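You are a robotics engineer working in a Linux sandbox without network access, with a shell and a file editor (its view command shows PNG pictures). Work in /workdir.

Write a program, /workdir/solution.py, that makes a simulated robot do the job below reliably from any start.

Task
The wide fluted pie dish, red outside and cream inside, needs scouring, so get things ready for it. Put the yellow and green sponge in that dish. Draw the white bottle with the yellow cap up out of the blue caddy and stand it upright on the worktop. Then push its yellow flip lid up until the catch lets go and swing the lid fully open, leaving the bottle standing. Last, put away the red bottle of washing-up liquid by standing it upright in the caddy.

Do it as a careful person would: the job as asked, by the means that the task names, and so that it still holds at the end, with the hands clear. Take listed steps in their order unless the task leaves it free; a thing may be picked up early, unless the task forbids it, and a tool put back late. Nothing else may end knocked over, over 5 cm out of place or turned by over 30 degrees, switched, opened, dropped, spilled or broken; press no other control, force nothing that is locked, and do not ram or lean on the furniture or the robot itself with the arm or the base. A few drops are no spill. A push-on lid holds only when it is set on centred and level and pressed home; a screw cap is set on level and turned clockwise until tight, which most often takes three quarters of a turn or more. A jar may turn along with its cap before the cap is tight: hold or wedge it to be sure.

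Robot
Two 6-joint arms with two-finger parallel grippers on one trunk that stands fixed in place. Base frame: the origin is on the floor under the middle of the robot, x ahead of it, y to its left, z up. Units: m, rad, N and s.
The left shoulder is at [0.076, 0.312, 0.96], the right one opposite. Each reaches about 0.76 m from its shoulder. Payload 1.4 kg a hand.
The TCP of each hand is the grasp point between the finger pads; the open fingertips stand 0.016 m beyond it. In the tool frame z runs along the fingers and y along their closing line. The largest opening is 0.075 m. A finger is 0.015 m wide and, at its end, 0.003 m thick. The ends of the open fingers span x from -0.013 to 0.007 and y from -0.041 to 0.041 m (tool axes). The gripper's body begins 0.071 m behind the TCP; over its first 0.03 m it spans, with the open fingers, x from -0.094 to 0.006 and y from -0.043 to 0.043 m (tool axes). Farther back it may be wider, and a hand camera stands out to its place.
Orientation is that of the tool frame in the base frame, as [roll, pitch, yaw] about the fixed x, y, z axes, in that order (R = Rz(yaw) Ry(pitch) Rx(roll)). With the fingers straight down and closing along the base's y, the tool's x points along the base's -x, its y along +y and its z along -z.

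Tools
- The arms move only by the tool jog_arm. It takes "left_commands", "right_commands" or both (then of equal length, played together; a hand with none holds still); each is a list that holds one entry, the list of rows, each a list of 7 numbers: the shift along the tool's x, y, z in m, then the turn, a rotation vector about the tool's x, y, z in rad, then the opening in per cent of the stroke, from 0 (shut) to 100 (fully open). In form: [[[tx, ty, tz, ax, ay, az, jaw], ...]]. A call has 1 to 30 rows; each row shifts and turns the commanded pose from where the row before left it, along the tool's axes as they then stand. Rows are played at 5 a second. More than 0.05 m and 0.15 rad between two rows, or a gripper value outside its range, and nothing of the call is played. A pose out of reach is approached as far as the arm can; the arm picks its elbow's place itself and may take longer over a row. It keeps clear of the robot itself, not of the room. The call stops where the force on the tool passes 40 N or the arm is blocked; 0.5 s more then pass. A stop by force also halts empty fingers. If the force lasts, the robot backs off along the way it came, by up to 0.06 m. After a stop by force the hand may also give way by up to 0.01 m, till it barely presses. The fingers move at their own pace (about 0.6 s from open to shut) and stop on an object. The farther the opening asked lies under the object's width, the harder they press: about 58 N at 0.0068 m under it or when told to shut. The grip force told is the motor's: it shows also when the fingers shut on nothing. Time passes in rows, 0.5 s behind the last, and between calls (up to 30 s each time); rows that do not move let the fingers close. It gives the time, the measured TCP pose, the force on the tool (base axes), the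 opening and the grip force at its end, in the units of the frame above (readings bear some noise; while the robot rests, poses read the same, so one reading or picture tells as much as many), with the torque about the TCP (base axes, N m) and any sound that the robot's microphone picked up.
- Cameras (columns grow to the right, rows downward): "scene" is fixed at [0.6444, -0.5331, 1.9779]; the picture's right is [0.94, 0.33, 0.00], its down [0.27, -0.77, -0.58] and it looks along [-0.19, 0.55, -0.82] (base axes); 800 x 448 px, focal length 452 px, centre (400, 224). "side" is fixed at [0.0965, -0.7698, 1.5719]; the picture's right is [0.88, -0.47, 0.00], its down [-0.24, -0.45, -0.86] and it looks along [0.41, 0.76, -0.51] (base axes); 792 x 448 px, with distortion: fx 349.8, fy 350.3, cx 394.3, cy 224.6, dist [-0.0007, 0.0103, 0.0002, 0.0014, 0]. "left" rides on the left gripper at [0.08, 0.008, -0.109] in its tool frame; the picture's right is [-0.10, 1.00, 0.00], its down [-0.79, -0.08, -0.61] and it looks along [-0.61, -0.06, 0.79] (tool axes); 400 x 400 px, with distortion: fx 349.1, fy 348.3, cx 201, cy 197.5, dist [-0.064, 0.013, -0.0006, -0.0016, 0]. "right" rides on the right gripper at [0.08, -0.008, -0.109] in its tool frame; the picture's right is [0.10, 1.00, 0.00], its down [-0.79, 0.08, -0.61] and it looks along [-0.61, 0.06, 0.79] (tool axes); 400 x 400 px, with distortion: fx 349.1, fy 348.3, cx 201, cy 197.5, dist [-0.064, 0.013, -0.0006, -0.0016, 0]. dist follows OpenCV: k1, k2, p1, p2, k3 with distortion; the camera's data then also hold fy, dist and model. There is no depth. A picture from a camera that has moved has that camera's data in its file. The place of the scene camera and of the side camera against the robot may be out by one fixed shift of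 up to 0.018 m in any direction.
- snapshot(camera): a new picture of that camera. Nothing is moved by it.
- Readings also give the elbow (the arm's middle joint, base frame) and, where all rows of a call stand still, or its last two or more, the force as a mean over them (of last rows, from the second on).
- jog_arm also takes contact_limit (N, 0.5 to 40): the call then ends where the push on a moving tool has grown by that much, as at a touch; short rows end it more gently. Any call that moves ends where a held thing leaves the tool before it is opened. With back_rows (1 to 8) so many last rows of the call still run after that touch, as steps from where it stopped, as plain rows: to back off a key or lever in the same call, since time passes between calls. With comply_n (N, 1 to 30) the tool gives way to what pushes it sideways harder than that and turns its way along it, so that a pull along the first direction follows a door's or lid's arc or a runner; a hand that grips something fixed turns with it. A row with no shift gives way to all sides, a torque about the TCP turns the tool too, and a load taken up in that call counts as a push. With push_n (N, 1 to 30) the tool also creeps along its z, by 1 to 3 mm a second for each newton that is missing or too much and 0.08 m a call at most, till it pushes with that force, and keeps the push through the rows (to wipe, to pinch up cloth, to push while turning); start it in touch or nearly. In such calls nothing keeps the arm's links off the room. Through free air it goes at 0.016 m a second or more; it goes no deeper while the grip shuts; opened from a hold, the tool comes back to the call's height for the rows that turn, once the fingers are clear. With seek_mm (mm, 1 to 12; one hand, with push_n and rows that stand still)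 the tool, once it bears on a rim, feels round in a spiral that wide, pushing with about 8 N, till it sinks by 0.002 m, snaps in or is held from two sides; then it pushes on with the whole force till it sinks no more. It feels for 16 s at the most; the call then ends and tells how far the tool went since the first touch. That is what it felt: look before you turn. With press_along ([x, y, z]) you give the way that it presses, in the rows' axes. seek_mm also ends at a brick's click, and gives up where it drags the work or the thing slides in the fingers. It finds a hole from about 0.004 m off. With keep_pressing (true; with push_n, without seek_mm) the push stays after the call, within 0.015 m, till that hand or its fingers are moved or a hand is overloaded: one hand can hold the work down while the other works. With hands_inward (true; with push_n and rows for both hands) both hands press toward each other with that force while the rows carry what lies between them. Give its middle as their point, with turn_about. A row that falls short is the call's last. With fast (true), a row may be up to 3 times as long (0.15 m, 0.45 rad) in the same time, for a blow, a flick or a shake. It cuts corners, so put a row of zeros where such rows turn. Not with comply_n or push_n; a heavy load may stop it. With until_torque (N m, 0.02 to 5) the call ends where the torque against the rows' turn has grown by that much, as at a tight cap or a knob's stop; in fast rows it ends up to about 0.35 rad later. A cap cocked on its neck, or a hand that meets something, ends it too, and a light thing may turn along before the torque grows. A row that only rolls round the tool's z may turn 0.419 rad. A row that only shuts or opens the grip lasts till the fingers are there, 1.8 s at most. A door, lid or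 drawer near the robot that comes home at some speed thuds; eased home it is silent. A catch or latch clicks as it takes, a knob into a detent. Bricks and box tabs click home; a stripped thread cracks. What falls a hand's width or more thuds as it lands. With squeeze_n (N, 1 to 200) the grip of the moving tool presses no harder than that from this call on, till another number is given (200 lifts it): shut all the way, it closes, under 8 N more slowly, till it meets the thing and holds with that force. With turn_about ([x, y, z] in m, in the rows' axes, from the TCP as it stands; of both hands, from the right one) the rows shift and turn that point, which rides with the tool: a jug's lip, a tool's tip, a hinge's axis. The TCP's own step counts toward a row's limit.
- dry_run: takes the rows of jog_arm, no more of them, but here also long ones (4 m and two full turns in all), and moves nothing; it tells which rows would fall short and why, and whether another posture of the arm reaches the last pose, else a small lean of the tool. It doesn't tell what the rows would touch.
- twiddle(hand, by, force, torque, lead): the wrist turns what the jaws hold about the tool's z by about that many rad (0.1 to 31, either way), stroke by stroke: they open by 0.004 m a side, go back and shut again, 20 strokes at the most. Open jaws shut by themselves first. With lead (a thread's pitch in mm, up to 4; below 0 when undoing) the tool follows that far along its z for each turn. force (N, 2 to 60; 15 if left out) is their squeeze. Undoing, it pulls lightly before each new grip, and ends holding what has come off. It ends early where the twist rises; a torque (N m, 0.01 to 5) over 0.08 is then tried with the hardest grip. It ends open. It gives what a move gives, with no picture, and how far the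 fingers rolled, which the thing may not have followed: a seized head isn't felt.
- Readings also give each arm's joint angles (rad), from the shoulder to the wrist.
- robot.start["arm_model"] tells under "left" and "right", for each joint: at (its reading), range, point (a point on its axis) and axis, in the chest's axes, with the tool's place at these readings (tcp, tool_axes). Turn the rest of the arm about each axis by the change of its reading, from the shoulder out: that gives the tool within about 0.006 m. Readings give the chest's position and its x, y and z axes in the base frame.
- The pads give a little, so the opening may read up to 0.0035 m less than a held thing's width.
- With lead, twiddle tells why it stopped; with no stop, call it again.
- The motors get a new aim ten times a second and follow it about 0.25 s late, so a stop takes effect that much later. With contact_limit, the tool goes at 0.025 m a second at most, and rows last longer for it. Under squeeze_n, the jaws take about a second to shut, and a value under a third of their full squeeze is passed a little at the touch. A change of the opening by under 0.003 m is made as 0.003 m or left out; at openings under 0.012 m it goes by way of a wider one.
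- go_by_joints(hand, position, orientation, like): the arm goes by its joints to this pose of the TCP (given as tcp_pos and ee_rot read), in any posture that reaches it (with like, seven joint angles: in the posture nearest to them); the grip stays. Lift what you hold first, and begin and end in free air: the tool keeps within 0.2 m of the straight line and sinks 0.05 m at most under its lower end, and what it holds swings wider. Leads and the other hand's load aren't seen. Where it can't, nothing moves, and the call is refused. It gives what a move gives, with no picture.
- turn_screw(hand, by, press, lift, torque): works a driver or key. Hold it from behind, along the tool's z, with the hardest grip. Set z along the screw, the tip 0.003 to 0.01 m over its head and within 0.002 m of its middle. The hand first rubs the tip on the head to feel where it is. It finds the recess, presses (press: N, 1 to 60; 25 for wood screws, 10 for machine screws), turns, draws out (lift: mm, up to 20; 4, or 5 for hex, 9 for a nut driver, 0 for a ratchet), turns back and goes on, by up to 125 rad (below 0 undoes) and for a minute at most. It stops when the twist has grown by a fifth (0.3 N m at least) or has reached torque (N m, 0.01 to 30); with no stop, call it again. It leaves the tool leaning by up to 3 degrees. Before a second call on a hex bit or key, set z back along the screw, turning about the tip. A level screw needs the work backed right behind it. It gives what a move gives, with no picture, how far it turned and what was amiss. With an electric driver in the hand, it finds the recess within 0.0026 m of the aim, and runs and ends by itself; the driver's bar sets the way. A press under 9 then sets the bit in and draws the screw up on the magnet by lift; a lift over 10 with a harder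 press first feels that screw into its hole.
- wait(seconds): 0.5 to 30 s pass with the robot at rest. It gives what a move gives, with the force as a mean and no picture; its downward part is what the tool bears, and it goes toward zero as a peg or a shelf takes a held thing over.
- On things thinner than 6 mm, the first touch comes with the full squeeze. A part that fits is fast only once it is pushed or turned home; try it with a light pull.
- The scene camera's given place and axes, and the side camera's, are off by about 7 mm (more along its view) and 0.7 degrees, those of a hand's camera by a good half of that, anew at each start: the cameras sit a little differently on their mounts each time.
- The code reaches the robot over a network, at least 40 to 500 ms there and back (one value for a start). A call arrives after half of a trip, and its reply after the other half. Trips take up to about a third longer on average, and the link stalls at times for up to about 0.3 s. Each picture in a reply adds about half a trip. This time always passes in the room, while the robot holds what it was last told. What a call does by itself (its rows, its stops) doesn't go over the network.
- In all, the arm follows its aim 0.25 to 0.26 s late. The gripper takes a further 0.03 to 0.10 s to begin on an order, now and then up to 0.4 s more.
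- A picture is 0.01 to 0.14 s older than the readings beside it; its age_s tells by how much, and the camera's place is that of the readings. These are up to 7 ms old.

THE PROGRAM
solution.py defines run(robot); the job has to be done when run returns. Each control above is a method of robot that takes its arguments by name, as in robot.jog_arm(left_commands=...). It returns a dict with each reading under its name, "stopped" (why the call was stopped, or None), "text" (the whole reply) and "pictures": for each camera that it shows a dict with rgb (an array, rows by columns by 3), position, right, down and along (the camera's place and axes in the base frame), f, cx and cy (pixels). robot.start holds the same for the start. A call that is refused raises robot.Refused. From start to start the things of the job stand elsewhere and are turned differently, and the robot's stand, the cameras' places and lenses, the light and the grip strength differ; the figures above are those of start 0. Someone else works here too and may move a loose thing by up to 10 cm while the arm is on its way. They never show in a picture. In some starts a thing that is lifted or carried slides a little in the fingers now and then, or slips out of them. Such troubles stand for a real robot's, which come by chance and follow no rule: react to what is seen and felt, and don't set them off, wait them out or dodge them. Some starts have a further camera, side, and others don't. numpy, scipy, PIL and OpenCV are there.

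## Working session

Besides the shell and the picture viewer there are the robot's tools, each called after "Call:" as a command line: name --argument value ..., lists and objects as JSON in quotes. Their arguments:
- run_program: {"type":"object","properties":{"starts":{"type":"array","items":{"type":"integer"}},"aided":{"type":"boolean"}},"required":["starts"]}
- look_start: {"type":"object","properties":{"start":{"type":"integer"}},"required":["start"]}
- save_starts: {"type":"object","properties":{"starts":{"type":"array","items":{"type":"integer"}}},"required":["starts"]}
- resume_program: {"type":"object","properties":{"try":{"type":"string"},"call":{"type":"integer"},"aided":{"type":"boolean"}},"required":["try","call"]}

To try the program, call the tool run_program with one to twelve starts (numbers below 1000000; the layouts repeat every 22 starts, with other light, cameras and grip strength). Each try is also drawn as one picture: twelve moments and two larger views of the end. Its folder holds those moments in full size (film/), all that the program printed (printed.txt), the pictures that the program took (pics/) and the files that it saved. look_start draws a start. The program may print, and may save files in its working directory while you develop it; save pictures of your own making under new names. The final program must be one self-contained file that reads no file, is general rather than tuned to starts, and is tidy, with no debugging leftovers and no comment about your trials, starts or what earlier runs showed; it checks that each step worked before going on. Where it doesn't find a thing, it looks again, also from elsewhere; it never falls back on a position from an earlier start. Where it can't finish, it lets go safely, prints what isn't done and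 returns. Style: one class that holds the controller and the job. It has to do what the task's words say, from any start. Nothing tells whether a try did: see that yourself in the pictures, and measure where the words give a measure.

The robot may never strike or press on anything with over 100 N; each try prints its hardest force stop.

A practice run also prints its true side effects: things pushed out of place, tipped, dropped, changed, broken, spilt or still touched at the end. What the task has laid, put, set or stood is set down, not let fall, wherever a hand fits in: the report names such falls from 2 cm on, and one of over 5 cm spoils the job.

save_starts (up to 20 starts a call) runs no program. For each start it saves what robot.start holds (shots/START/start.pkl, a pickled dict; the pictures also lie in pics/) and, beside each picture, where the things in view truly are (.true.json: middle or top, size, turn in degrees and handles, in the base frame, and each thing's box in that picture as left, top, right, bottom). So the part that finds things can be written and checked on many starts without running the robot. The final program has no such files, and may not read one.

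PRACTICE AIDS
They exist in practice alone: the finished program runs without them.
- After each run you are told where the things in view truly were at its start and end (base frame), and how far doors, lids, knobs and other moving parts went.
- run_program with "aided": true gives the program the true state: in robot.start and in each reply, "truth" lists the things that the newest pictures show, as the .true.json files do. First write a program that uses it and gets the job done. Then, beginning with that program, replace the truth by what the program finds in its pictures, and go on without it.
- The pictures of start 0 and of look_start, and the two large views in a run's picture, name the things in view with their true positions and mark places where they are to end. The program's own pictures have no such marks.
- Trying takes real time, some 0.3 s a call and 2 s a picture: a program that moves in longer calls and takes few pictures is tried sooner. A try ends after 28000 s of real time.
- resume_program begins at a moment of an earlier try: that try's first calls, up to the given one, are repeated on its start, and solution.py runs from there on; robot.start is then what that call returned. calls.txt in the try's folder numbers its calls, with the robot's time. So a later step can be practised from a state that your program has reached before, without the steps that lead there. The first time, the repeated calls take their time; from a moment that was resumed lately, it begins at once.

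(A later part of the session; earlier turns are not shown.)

Call:
run_program --starts '[88,89,90,91,92,93,94,95,96,97,102,124]'

```text
start 88: the program ran to its end; ended at 284 s after 138 calls; force stops 0; side effects: none; picture: runs/050_start88/film.png
truly, at the start (base frame, m): sponge middle [0.463, -0.034, 0.939]; pie dish middle [0.662, -0.099, 0.945], turned -92.0 degrees; cream cleaner middle [0.502, 0.15, 1.03], turned -90.0 degrees; main worktop top [0.74, -0.16, 0.923], turned -90.0 degrees; cream cleaner flip lid middle [0.502, 0.15, 1.137], turned to -0.0 degrees (shut 0.0, open 150.0); washing-up liquid middle [0.459, -0.249, 1.035], turned -48.0 degrees; carry caddy middle [0.561, 0.24, 1.028], turned -90.0 degrees; grey-blue bowl middle [0.511, -0.55, 0.965], turned -90.0 degrees
truly, at the end (base frame, m): sponge middle [0.66, -0.089, 0.946]; pie dish middle [0.662, -0.099, 0.945], turned -92.0 degrees; cream cleaner middle [0.429, -0.066, 1.026], turned -50.0 degrees; main worktop top [0.74, -0.16, 0.923], turned -90.0 degrees; cream cleaner flip lid middle [0.459, -0.041, 1.137], turned to 150.0 degrees (shut 0.0, open 150.0); washing-up liquid middle [0.5, 0.251, 1.039], turned -30.0 degrees; carry caddy middle [0.561, 0.24, 1.028], turned -90.0 degrees; grey-blue bowl middle [0.511, -0.55, 0.965], turned -90.0 degrees
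truly, parts that move: cream cleaner flip lid turns from 0 (shut) to 150 (open) degrees: -0 at the start, -0 to 150 on the way, 150 at the end; cutlery drawer slides from 0 (shut) to 420 (open) mm: 0 at the start, 0 to 0 on the way, 0 at the end; oven function knob turns from 0 (shut) to 315 (open) degrees: 135 at the start, 135 to 135 on the way, 135 at the end; front lid clip turns from 0 (shut) to 90 (open) degrees: 0 at the start, 0 to 0 on the way, 0 at the end; right lid clip turns from 0 (shut) to 90 (open) degrees: 0 at the start, 0 to 0 on the way, 0 at the end; left lid clip turns from 0 (shut) to 90 (open) degrees: 0 at the start, 0 to 0 on the way, 0 at the end; back lid clip turns from 0 (shut) to 90 (open) degrees: 0 at the start, 0 to 0 on the way, 0 at the end
Next: put the sponge in the dish
Next: stand the white bottle on the worktop
Trouble: the left arm stopped: stopped (left hand): the held thing left the tool; the commanded pose is now the measured one
Next: stand the white bottle on the worktop
Next: open the flip lid
Next: stand the red bottle in the caddy
The job is done.

start 89: the program ran to its end; ended at 267 s after 128 calls; force stops 0; side effects: none; picture: runs/050_start89/film.png
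truly, at the start (base frame, m): sponge middle [0.412, -0.03, 0.939]; pie dish middle [0.653, -0.165, 0.945], turned -88.0 degrees; cream cleaner middle [0.541, 0.198, 1.03], turned -90.0 degrees; main worktop top [0.74, -0.06, 0.923], turned -90.0 degrees; cream cleaner flip lid middle [0.541, 0.198, 1.137], turned to -0.0 degrees (shut 0.0, open 150.0); washing-up liquid middle [0.421, -0.188, 1.035], turned -99.0 degrees; carry caddy middle [0.6, 0.288, 1.028], turned -90.0 degrees; grey-blue bowl middle [0.55, -0.502, 0.965], turned -90.0 degrees; cutlery drawer middle [0.575, 0.499, 0.718], slid to 0.0 (shut 0.0, open 0.42)
truly, at the end (base frame, m): sponge middle [0.681, -0.176, 0.946]; pie dish middle [0.653, -0.165, 0.945], turned -88.0 degrees; cream cleaner middle [0.443, 0.004, 1.026], turned -66.0 degrees; main worktop top [0.74, -0.06, 0.923], turned -90.0 degrees; cream cleaner flip lid middle [0.479, 0.02, 1.137], turned to 148.5 degrees (shut 0.0, open 150.0); washing-up liquid middle [0.532, 0.3, 1.039], turned -70.0 degrees; carry caddy middle [0.6, 0.288, 1.028], turned -90.0 degrees; grey-blue bowl middle [0.55, -0.502, 0.965], turned -90.0 degrees
truly, parts that move: cream cleaner flip lid turns from 0 (shut) to 150 (open) degrees: -0 at the start, -0 to 148.5 on the way, 148.5 at the end; cutlery drawer slides from 0 (shut) to 420 (open) mm: 0 at the start, 0 to 0 on the way, 0 at the end; front lid clip turns from 0 (shut) to 90 (open) degrees: 0 at the start, 0 to 0 on the way, 0 at the end; right lid clip turns from 0 (shut) to 90 (open) degrees: 0 at the start, 0 to 0 on the way, 0 at the end; left lid clip turns from 0 (shut) to 90 (open) degrees: 0 at the start, 0 to 0 on the way, 0 at the end; back lid clip turns from 0 (shut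) to 90 (open) degrees: 0 at the start, 0 to 0 on the way, 0 at the end
Next: put the sponge in the dish
Next: stand the white bottle on the worktop
Trouble: the left arm stopped: stopped (left hand): the held thing left the tool; the commanded pose is now the measured one
Next: open the flip lid
Next: stand the red bottle in the caddy
The job is done.

start 90: the program ran to its end; ended at 362 s after 142 calls; force stops 0; side effects: none; picture: runs/050_start90/film.png
truly, at the start (base frame, m): sponge middle [0.43, -0.088, 0.939]; pie dish middle [0.673, -0.19, 0.945], turned -123.0 degrees; cream cleaner middle [0.541, 0.098, 1.03], turned -90.0 degrees; main worktop top [0.74, -0.16, 0.923], turned -90.0 degrees; cream cleaner flip lid middle [0.541, 0.098, 1.137], turned to -0.0 degrees (shut 0.0, open 150.0); washing-up liquid middle [0.418, -0.248, 1.035], turned -22.0 degrees; carry caddy middle [0.6, 0.188, 1.028], turned -90.0 degrees; cutlery drawer middle [0.575, 0.399, 0.718], slid to 0.0 (shut 0.0, open 0.42); grey-blue bowl middle [0.55, -0.602, 0.965], turned -90.0 degrees
truly, at the end (base frame, m): sponge middle [0.666, -0.193, 0.946]; pie dish middle [0.673, -0.19, 0.945], turned -123.0 degrees; cream cleaner middle [0.428, -0.169, 1.026], turned -79.0 degrees; main worktop top [0.74, -0.16, 0.923], turned -90.0 degrees; cream cleaner flip lid middle [0.466, -0.162, 1.137], turned to 150.0 degrees (shut 0.0, open 150.0); washing-up liquid middle [0.538, 0.194, 1.039], turned 58.0 degrees; carry caddy middle [0.6, 0.188, 1.028], turned -90.0 degrees
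truly, parts that move: cream cleaner flip lid turns from 0 (shut) to 150 (open) degrees: -0 at the start, -0 to 150 on the way, 150 at the end; cutlery drawer slides from 0 (shut) to 420 (open) mm: 0 at the start, 0 to 0 on the way, 0 at the end; front lid clip turns from 0 (shut) to 90 (open) degrees: 0 at the start, 0 to 0 on the way, 0 at the end; left lid clip turns from 0 (shut) to 90 (open) degrees: 0 at the start, 0 to 0 on the way, 0 at the end; right lid clip turns from 0 (shut) to 90 (open) degrees: 0 at the start, 0 to 0 on the way, 0 at the end; back lid clip turns from 0 (shut) to 90 (open) degrees: 0 at the start, 0 to 0 on the way, 0 at the end
Next: put the sponge in the dish
Next: put the sponge in the dish
Next: stand the white bottle on the worktop
Next: open the flip lid
Next: stand the red bottle in the caddy
The job is done.

start 91: the program ran to its end; ended at 320 s after 144 calls; force stops 0; side effects: none; picture: runs/050_start91/film.png
truly, at the start (base frame, m): sponge middle [0.437, -0.038, 0.939]; pie dish middle [0.704, -0.153, 0.945], turned -156.0 degrees; cream cleaner middle [0.541, 0.226, 1.03], turned -90.0 degrees; cream cleaner flip lid middle [0.541, 0.226, 1.137], turned to -0.0 degrees (shut 0.0, open 150.0); washing-up liquid middle [0.405, -0.201, 1.035], turned 142.0 degrees; carry caddy middle [0.6, 0.316, 1.028], turned -90.0 degrees; grey-blue bowl middle [0.55, -0.474, 0.965], turned -90.0 degrees; cutlery drawer middle [0.575, 0.499, 0.718], slid to 0.0 (shut 0.0, open 0.42); kitchen scale tare button middle [0.689, -0.519, 0.942], slid to -0.0 (shut 0.0, open 0.002)
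truly, at the end (base frame, m): sponge middle [0.704, -0.149, 0.946]; pie dish middle [0.704, -0.153, 0.945], turned -156.0 degrees; cream cleaner middle [0.426, -0.099, 1.026], turned -82.0 degrees; main worktop top [0.74, -0.06, 0.923], turned -90.0 degrees; cream cleaner flip lid middle [0.465, -0.094, 1.137], turned to 150.0 degrees (shut 0.0, open 150.0); washing-up liquid middle [0.538, 0.315, 1.039], turned -147.0 degrees; carry caddy middle [0.6, 0.316, 1.028], turned -90.0 degrees; grey-blue bowl middle [0.55, -0.474, 0.965], turned -90.0 degrees
truly, parts that move: cream cleaner flip lid turns from 0 (shut) to 150 (open) degrees: -0 at the start, -0 to 150 on the way, 150 at the end; cutlery drawer slides from 0 (shut) to 420 (open) mm: 0 at the start, 0 to 0 on the way, 0 at the end; kitchen scale tare button slides from 0 (shut) to 2 (open) mm: -0 at the start, -0 to -0 on the way, -0 at the end; front lid clip turns from 0 (shut) to 90 (open) degrees: 0 at the start, 0 to 0 on the way, 0 at the end; left lid clip turns from 0 (shut) to 90 (open) degrees: 0 at the start, 0 to 0 on the way, 0 at the end; right lid clip turns from 0 (shut) to 90 (open) degrees: 0 at the start, 0 to 0 on the way, 0 at the end; back lid clip turns from 0 (shut) to 90 (open) degrees: 0 at the start, 0 to 0 on the way, 0 at the end
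Next: put the sponge in the dish
Next: put the sponge in the dish
Next: stand the white bottle on the worktop
Next: open the flip lid
Next: stand the red bottle in the caddy
The job is done.

start 92: the program ran to its end; ended at 345 s after 148 calls; force stops 0; side effects: none; picture: runs/050_start92/film.png
truly, at the start (base frame, m): sponge middle [0.447, 0.02, 0.939]; pie dish middle [0.672, -0.093, 0.945], turned -162.0 degrees; cream cleaner middle [0.493, 0.2, 1.03], turned -90.0 degrees; main worktop top [0.74, -0.11, 0.923], turned -90.0 degrees; cream cleaner flip lid middle [0.493, 0.2, 1.137], turned to -0.0 degrees (shut 0.0, open 150.0); washing-up liquid middle [0.417, -0.193, 1.035], turned -167.0 degrees; carry caddy middle [0.552, 0.29, 1.028], turned -90.0 degrees; grey-blue bowl middle [0.502, -0.5, 0.965], turned -90.0 degrees
truly, at the end (base frame, m): sponge middle [0.652, -0.076, 0.946]; pie dish middle [0.672, -0.093, 0.945], turned -162.0 degrees; cream cleaner middle [0.451, -0.097, 1.026], turned -71.0 degrees; main worktop top [0.74, -0.11, 0.923], turned -90.0 degrees; cream cleaner flip lid middle [0.488, -0.084, 1.137], turned to 150.0 degrees (shut 0.0, open 150.0); washing-up liquid middle [0.491, 0.29, 1.039], turned -104.0 degrees; carry caddy middle [0.552, 0.29, 1.028], turned -90.0 degrees; grey-blue bowl middle [0.502, -0.5, 0.965], turned -90.0 degrees
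truly, parts that move: cream cleaner flip lid turns from 0 (shut) to 150 (open) degrees: -0 at the start, -0 to 150 on the way, 150 at the end; cutlery drawer slides from 0 (shut) to 420 (open) mm: 0 at the start, 0 to 0 on the way, 0 at the end; front lid clip turns from 0 (shut) to 90 (open) degrees: 0 at the start, 0 to 0 on the way, 0 at the end; left lid clip turns from 0 (shut) to 90 (open) degrees: 0 at the start, 0 to 0 on the way, 0 at the end; right lid clip turns from 0 (shut) to 90 (open) degrees: 0 at the start, 0 to 0 on the way, 0 at the end; back lid clip turns from 0 (shut) to 90 (open) degrees: 0 at the start, 0 to 0 on the way, 0 at the end
Next: put the sponge in the dish
Next: put the sponge in the dish
Next: stand the white bottle on the worktop
Next: open the flip lid
Next: stand the red bottle in the caddy
The job is done.

start 93: the program ran to its end; ended at 365 s after 148 calls; force stops 0; side effects: none; picture: runs/050_start93/film.png
truly, at the start (base frame, m): sponge middle [0.414, -0.078, 0.939]; pie dish middle [0.684, -0.297, 0.945], turned 107.0 degrees; cream cleaner middle [0.541, 0.134, 1.03], turned -90.0 degrees; main worktop top [0.74, -0.16, 0.923], turned -90.0 degrees; cream cleaner flip lid middle [0.541, 0.134, 1.137], turned to -0.0 degrees (shut 0.0, open 150.0); washing-up liquid middle [0.429, -0.289, 1.035], turned 172.0 degrees; carry caddy middle [0.6, 0.224, 1.028], turned -90.0 degrees; grey-blue bowl middle [0.55, -0.566, 0.965], turned -90.0 degrees; cutlery drawer middle [0.575, 0.399, 0.718], slid to 0.0 (shut 0.0, open 0.42)
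truly, at the end (base frame, m): sponge middle [0.687, -0.296, 0.946]; pie dish middle [0.684, -0.297, 0.945], turned 107.0 degrees; cream cleaner middle [0.451, -0.138, 1.026], turned -86.0 degrees; main worktop top [0.74, -0.16, 0.923], turned -90.0 degrees; cream cleaner flip lid middle [0.49, -0.135, 1.137], turned to 150.0 degrees (shut 0.0, open 150.0); washing-up liquid middle [0.536, 0.249, 1.039], turned -98.0 degrees; carry caddy middle [0.6, 0.224, 1.028], turned -90.0 degrees; grey-blue bowl middle [0.55, -0.566, 0.965], turned -90.0 degrees
truly, parts that move: cream cleaner flip lid turns from 0 (shut) to 150 (open) degrees: -0 at the start, -0 to 150 on the way, 150 at the end; cutlery drawer slides from 0 (shut) to 420 (open) mm: 0 at the start, 0 to 0 on the way, 0 at the end; front lid clip turns from 0 (shut) to 90 (open) degrees: 0 at the start, 0 to 0 on the way, 0 at the end; left lid clip turns from 0 (shut) to 90 (open) degrees: 0 at the start, 0 to 0 on the way, 0 at the end; right lid clip turns from 0 (shut) to 90 (open) degrees: 0 at the start, 0 to 0 on the way, 0 at the end; back lid clip turns from 0 (shut) to 90 (open) degrees: 0 at the start, 0 to 0 on the way, 0 at the end
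Next: put the sponge in the dish
Next: put the sponge in the dish
Next: stand the white bottle on the worktop
Next: open the flip lid
Next: stand the red bottle in the caddy
The job is done.

start 94: the program ran to its end; ended at 262 s after 120 calls; force stops 0; side effects: none; picture: runs/050_start94/film.png
truly, at the start (base frame, m): sponge middle [0.411, -0.125, 0.939]; pie dish middle [0.742, -0.341, 0.945], turned -94.0 degrees; cream cleaner middle [0.541, 0.103, 1.03], turned -90.0 degrees; main worktop top [0.74, -0.16, 0.923], turned -90.0 degrees; cream cleaner flip lid middle [0.541, 0.103, 1.137], turned to -0.0 degrees (shut 0.0, open 150.0); washing-up liquid middle [0.508, -0.249, 1.035], turned 34.0 degrees; carry caddy middle [0.6, 0.193, 1.028], turned -90.0 degrees; cutlery drawer middle [0.575, 0.399, 0.718], slid to 0.0 (shut 0.0, open 0.42); grey-blue bowl middle [0.55, -0.597, 0.965], turned -90.0 degrees
truly, at the end (base frame, m): sponge middle [0.745, -0.324, 0.946]; pie dish middle [0.742, -0.341, 0.945], turned -95.0 degrees; cream cleaner middle [0.419, -0.091, 1.026], turned -62.0 degrees; main worktop top [0.74, -0.16, 0.923], turned -90.0 degrees; cream cleaner flip lid middle [0.454, -0.073, 1.137], turned to 150.0 degrees (shut 0.0, open 150.0); washing-up liquid middle [0.526, 0.125, 1.039], turned 73.0 degrees; carry caddy middle [0.6, 0.193, 1.028], turned -90.0 degrees
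truly, parts that move: cream cleaner flip lid turns from 0 (shut) to 150 (open) degrees: -0 at the start, -0 to 150 on the way, 150 at the end; cutlery drawer slides from 0 (shut) to 420 (open) mm: 0 at the start, 0 to 0 on the way, 0 at the end; kitchen scale tare button slides from 0 (shut) to 2 (open) mm: -0 at the start, -0 to -0 on the way, -0 at the end; front lid clip turns from 0 (shut) to 90 (open) degrees: 0 at the start, 0 to 0 on the way, 0 at the end; right lid clip turns from 0 (shut) to 90 (open) degrees: 0 at the start, 0 to 0 on the way, 0 at the end; back lid clip turns from 0 (shut) to 90 (open) degrees: 0 at the start, 0 to 0 on the way, 0 at the end
Next: put the sponge in the dish
Next: stand the white bottle on the worktop
Next: open the flip lid
Next: stand the red bottle in the caddy
The job is done.

start 95: the program ran to its end; ended at 262 s after 132 calls; force stops 0; side effects: none; picture: runs/050_start95/film.png
truly, at the start (base frame, m): sponge middle [0.408, 0.067, 0.939]; pie dish middle [0.705, -0.071, 0.945], turned 6.0 degrees; cream cleaner middle [0.541, 0.201, 1.03], turned -90.0 degrees; main worktop top [0.74, -0.06, 0.923], turned -90.0 degrees; cream cleaner flip lid middle [0.541, 0.201, 1.137], turned to -0.0 degrees (shut 0.0, open 150.0); washing-up liquid middle [0.512, -0.247, 1.035], turned 93.0 degrees; carry caddy middle [0.6, 0.291, 1.028], turned -90.0 degrees; grey-blue bowl middle [0.55, -0.499, 0.965], turned -90.0 degrees; cutlery drawer middle [0.575, 0.499, 0.718], slid to 0.0 (shut 0.0, open 0.42)
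truly, at the end (base frame, m): sponge middle [0.697, -0.065, 0.946]; pie dish middle [0.705, -0.071, 0.945], turned 6.0 degrees; cream cleaner middle [0.411, -0.128, 1.026], turned -81.0 degrees; main worktop top [0.74, -0.06, 0.923], turned -90.0 degrees; cream cleaner flip lid middle [0.45, -0.122, 1.137], turned to 150.0 degrees (shut 0.0, open 150.0); washing-up liquid middle [0.536, 0.188, 1.039], turned 116.0 degrees; carry caddy middle [0.6, 0.291, 1.028], turned -90.0 degrees; grey-blue bowl middle [0.55, -0.499, 0.965], turned -90.0 degrees
truly, parts that move: cream cleaner flip lid turns from 0 (shut) to 150 (open) degrees: -0 at the start, -0 to 150 on the way, 150 at the end; cutlery drawer slides from 0 (shut) to 420 (open) mm: 0 at the start, 0 to 0 on the way, 0 at the end; front lid clip turns from 0 (shut) to 90 (open) degrees: 0 at the start, 0 to 0 on the way, 0 at the end; right lid clip turns from 0 (shut) to 90 (open) degrees: 0 at the start, 0 to 0 on the way, 0 at the end; left lid clip turns from 0 (shut) to 90 (open) degrees: 0 at the start, 0 to 0 on the way, 0 at the end; back lid clip turns from 0 (shut) to 90 (open) degrees: 0 at the start, 0 to 0 on the way, 0 at the end; kitchen scale tare button slides from 0 (shut) to 2 (open) mm: -0 at the start, -0 to -0 on the way, -0 at the end
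Next: put the sponge in the dish
Next: stand the white bottle on the worktop
Next: open the flip lid
Next: stand the red bottle in the caddy
The job is done.

start 96: the program ran to its end; ended at 344 s after 165 calls; force stops 0; side effects: none; picture: runs/050_start96/film.png
truly, at the start (base frame, m): sponge middle [0.438, -0.108, 0.939]; pie dish middle [0.666, -0.339, 0.945], turned -97.0 degrees; cream cleaner middle [0.541, 0.075, 1.03], turned -90.0 degrees; main worktop top [0.74, -0.21, 0.923], turned -90.0 degrees; cream cleaner flip lid middle [0.541, 0.075, 1.137], turned to -0.0 degrees (shut 0.0, open 150.0); washing-up liquid middle [0.427, -0.231, 1.035], turned 68.0 degrees; carry caddy middle [0.6, 0.165, 1.028], turned -90.0 degrees; cutlery drawer middle [0.575, 0.349, 0.718], slid to 0.0 (shut 0.0, open 0.42); grey-blue bowl middle [0.55, -0.625, 0.965], turned -90.0 degrees
truly, at the end (base frame, m): sponge middle [0.67, -0.332, 0.946]; pie dish middle [0.666, -0.339, 0.945], turned -97.0 degrees; cream cleaner middle [0.432, -0.116, 1.026], turned -64.0 degrees; main worktop top [0.74, -0.21, 0.923], turned -90.0 degrees; cream cleaner flip lid middle [0.467, -0.099, 1.137], turned to 150.0 degrees (shut 0.0, open 150.0); washing-up liquid middle [0.535, 0.098, 1.039], turned 58.0 degrees; carry caddy middle [0.6, 0.165, 1.028], turned -90.0 degrees
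truly, parts that move: cream cleaner flip lid turns from 0 (shut) to 150 (open) degrees: -0 at the start, -0 to 150 on the way, 150 at the end; cutlery drawer slides from 0 (shut) to 420 (open) mm: 0 at the start, 0 to 0 on the way, 0 at the end; front lid clip turns from 0 (shut) to 90 (open) degrees: 0 at the start, 0 to 0 on the way, 0 at the end; right lid clip turns from 0 (shut) to 90 (open) degrees: 0 at the start, 0 to 0 on the way, 0 at the end; left lid clip turns from 0 (shut) to 90 (open) degrees: 0 at the start, 0 to 0 on the way, 0 at the end; back lid clip turns from 0 (shut) to 90 (open) degrees: 0 at the start, 0 to 0 on the way, 0 at the end
Next: put the sponge in the dish
Next: stand the white bottle on the worktop
Next: stand the white bottle on the worktop
Next: open the flip lid
Next: stand the red bottle in the caddy
Trouble: the right arm stopped: stopped (right hand): the held thing left the tool; the commanded pose is now the measured one
Next: stand the red bottle in the caddy
The job is done.

start 97: the program ran to its end; ended at 233 s after 120 calls; force stops 0; side effects: none; picture: runs/050_start97/film.png
truly, at the start (base frame, m): sponge middle [0.432, -0.074, 0.939]; pie dish middle [0.669, -0.247, 0.945], turned 93.0 degrees; cream cleaner middle [0.489, 0.15, 1.03], turned -90.0 degrees; main worktop top [0.74, -0.16, 0.923], turned -90.0 degrees; cream cleaner flip lid middle [0.489, 0.15, 1.137], turned to -0.0 degrees (shut 0.0, open 150.0); washing-up liquid middle [0.471, -0.319, 1.035], turned 81.0 degrees; carry caddy middle [0.548, 0.24, 1.028], turned -90.0 degrees; grey-blue bowl middle [0.498, -0.55, 0.965], turned -90.0 degrees; left crockery cupboard door middle [0.409, -0.176, 0.462], turned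 to 0.0 degrees (shut 0.0, open 100.0)
truly, at the end (base frame, m): sponge middle [0.652, -0.236, 0.946]; pie dish middle [0.669, -0.247, 0.945], turned 93.0 degrees; cream cleaner middle [0.437, -0.138, 1.026], turned -72.0 degrees; main worktop top [0.74, -0.16, 0.923], turned -90.0 degrees; cream cleaner flip lid middle [0.475, -0.125, 1.137], turned to 150.0 degrees (shut 0.0, open 150.0); washing-up liquid middle [0.482, 0.161, 1.039], turned 100.0 degrees; carry caddy middle [0.548, 0.24, 1.028], turned -90.0 degrees; grey-blue bowl middle [0.498, -0.55, 0.965], turned -90.0 degrees
truly, parts that move: cream cleaner flip lid turns from 0 (shut) to 150 (open) degrees: -0 at the start, -0 to 150 on the way, 150 at the end; left crockery cupboard door turns from 0 (shut) to 100 (open) degrees: 0 at the start, 0 to 0 on the way, 0 at the end; cutlery drawer slides from 0 (shut) to 420 (open) mm: 0 at the start, 0 to 0 on the way, 0 at the end; front lid clip turns from 0 (shut) to 90 (open) degrees: 0 at the start, 0 to 0 on the way, 0 at the end; right lid clip turns from 0 (shut) to 90 (open) degrees: 0 at the start, 0 to 0 on the way, 0 at the end; left lid clip turns from 0 (shut) to 90 (open) degrees: 0 at the start, 0 to 0 on the way, 0 at the end; back lid clip turns from 0 (shut) to 90 (open) degrees: 0 at the start, 0 to 0 on the way, 0 at the end
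Next: put the sponge in the dish
Next: stand the white bottle on the worktop
Next: open the flip lid
Next: stand the red bottle in the caddy
The job is done.

start 102: the program ran to its end; ended at 307 s after 148 calls; force stops 0; side effects: none; picture: runs/050_start102/film.png
truly, at the start (base frame, m): sponge middle [0.403, -0.041, 0.939]; pie dish middle [0.696, -0.283, 0.945], turned 12.0 degrees; cream cleaner middle [0.541, 0.095, 1.03], turned -90.0 degrees; main worktop top [0.74, -0.16, 0.923], turned -90.0 degrees; cream cleaner flip lid middle [0.541, 0.095, 1.137], turned to -0.0 degrees (shut 0.0, open 150.0); washing-up liquid middle [0.397, -0.287, 1.035], turned -70.0 degrees; carry caddy middle [0.6, 0.185, 1.028], turned -90.0 degrees; grey-blue bowl middle [0.55, -0.605, 0.965], turned -90.0 degrees; cutlery drawer middle [0.575, 0.399, 0.718], slid to 0.0 (shut 0.0, open 0.42)
truly, at the end (base frame, m): sponge middle [0.686, -0.276, 0.946]; pie dish middle [0.696, -0.283, 0.945], turned 12.0 degrees; cream cleaner middle [0.436, -0.189, 1.026], turned -78.0 degrees; main worktop top [0.74, -0.16, 0.923], turned -90.0 degrees; cream cleaner flip lid middle [0.475, -0.18, 1.137], turned to 150.0 degrees (shut 0.0, open 150.0); washing-up liquid middle [0.535, 0.186, 1.039], turned -77.0 degrees; carry caddy middle [0.6, 0.185, 1.028], turned -90.0 degrees
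truly, parts that move: cream cleaner flip lid turns from 0 (shut) to 150 (open) degrees: -0 at the start, -0 to 150 on the way, 150 at the end; cutlery drawer slides from 0 (shut) to 420 (open) mm: 0 at the start, 0 to 0 on the way, 0 at the end; front lid clip turns from 0 (shut) to 90 (open) degrees: 0 at the start, 0 to 0 on the way, 0 at the end; right lid clip turns from 0 (shut) to 90 (open) degrees: 0 at the start, 0 to 0 on the way, 0 at the end; left lid clip turns from 0 (shut) to 90 (open) degrees: 0 at the start, 0 to 0 on the way, 0 at the end; back lid clip turns from 0 (shut) to 90 (open) degrees: 0 at the start, 0 to 0 on the way, 0 at the end
Next: put the sponge in the dish
Next: put the sponge in the dish
Next: stand the white bottle on the worktop
Next: open the flip lid
Next: stand the red bottle in the caddy
The job is done.

start 124: the program ran to its end; ended at 303 s after 149 calls; force stops 0; side effects: none; picture: runs/050_start124/film.png
truly, at the start (base frame, m): sponge middle [0.403, -0.041, 0.939]; pie dish middle [0.696, -0.283, 0.945], turned 12.0 degrees; cream cleaner middle [0.541, 0.095, 1.03], turned -90.0 degrees; main worktop top [0.74, -0.16, 0.923], turned -90.0 degrees; cream cleaner flip lid middle [0.541, 0.095, 1.137], turned to -0.0 degrees (shut 0.0, open 150.0); washing-up liquid middle [0.397, -0.287, 1.035], turned -70.0 degrees; carry caddy middle [0.6, 0.185, 1.028], turned -90.0 degrees; grey-blue bowl middle [0.55, -0.605, 0.965], turned -90.0 degrees; cutlery drawer middle [0.575, 0.399, 0.718], slid to 0.0 (shut 0.0, open 0.42)
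truly, at the end (base frame, m): sponge middle [0.682, -0.281, 0.946]; pie dish middle [0.696, -0.283, 0.945], turned 12.0 degrees; cream cleaner middle [0.444, -0.049, 1.026], turned -51.0 degrees; main worktop top [0.74, -0.16, 0.923], turned -90.0 degrees; cream cleaner flip lid middle [0.475, -0.025, 1.137], turned to 150.0 degrees (shut 0.0, open 150.0); washing-up liquid middle [0.526, 0.129, 1.039], turned -77.0 degrees; carry caddy middle [0.6, 0.185, 1.028], turned -90.0 degrees
truly, parts that move: cream cleaner flip lid turns from 0 (shut) to 150 (open) degrees: -0 at the start, -0 to 150 on the way, 150 at the end; cutlery drawer slides from 0 (shut) to 420 (open) mm: 0 at the start, 0 to 0 on the way, 0 at the end; front lid clip turns from 0 (shut) to 90 (open) degrees: 0 at the start, 0 to 0 on the way, 0 at the end; right lid clip turns from 0 (shut) to 90 (open) degrees: 0 at the start, 0 to 0 on the way, 0 at the end; left lid clip turns from 0 (shut) to 90 (open) degrees: 0 at the start, 0 to 0 on the way, 0 at the end; back lid clip turns from 0 (shut) to 90 (open) degrees: 0 at the start, 0 to 0 on the way, 0 at the end
Next: put the sponge in the dish
Next: put the sponge in the dish
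Next: stand the white bottle on the worktop
Next: open the flip lid
Next: stand the red bottle in the caddy
The job is done.
```

```bash
cd /workdir; cp solution.py solution_v50.py; rm -rf src_v50; cp -r src src_v50; wc -l /tmp/mA.txt /tmp/mB.txt; grep -c DEAD /tmp/mA.txt /tmp/mB.txt; cat /tmp/mA.txt /tmp/mB.txt | grep -E "\(([0-7]|-[0-9]+)\)|m[0-7] |!!" | sed -E 's/\[h130 p[0-9]+ s[0-9]+/[/' | cut -c1-330
```

```text
  17 /tmp/mA.txt
  17 total
/tmp/mA.txt:0
108 L20 84s |sLd(6) @5 c3.7 [0.48 0.01]->[0.01 0.02] |wLw(24) @0 c0.5 [0.51 0.25]->[0.44 0.  ] |lid [ m20 at 0.46 yaw -67] |rLc(34) @13 c0.4 [ 0.45 -0.2 ]->[-0.   -0.06] d=0.32
115 L5 51s |rRw+sRd(23) @22 c0.9 [ 0.44 -0.29]->[ 0.6  -0.07] |sRd(23) @5 c0.9 [ 0.42 -0.09]->[0.   0.01] |wLw(22) @0 c0.5 [0.54 0.14]->[ 0.44 -0.1 ] |lid [ m33 at 0.43 yaw -66] |rLc(6) @1 c1.8 [ 0.59 -0.09]->[-0.   -0.06] d=0.34wc: /tmp/mB.txt: No such file or directory
grep: /tmp/mB.txt: No such file or directory
cat: /tmp/mB.txt: No such file or directory
```

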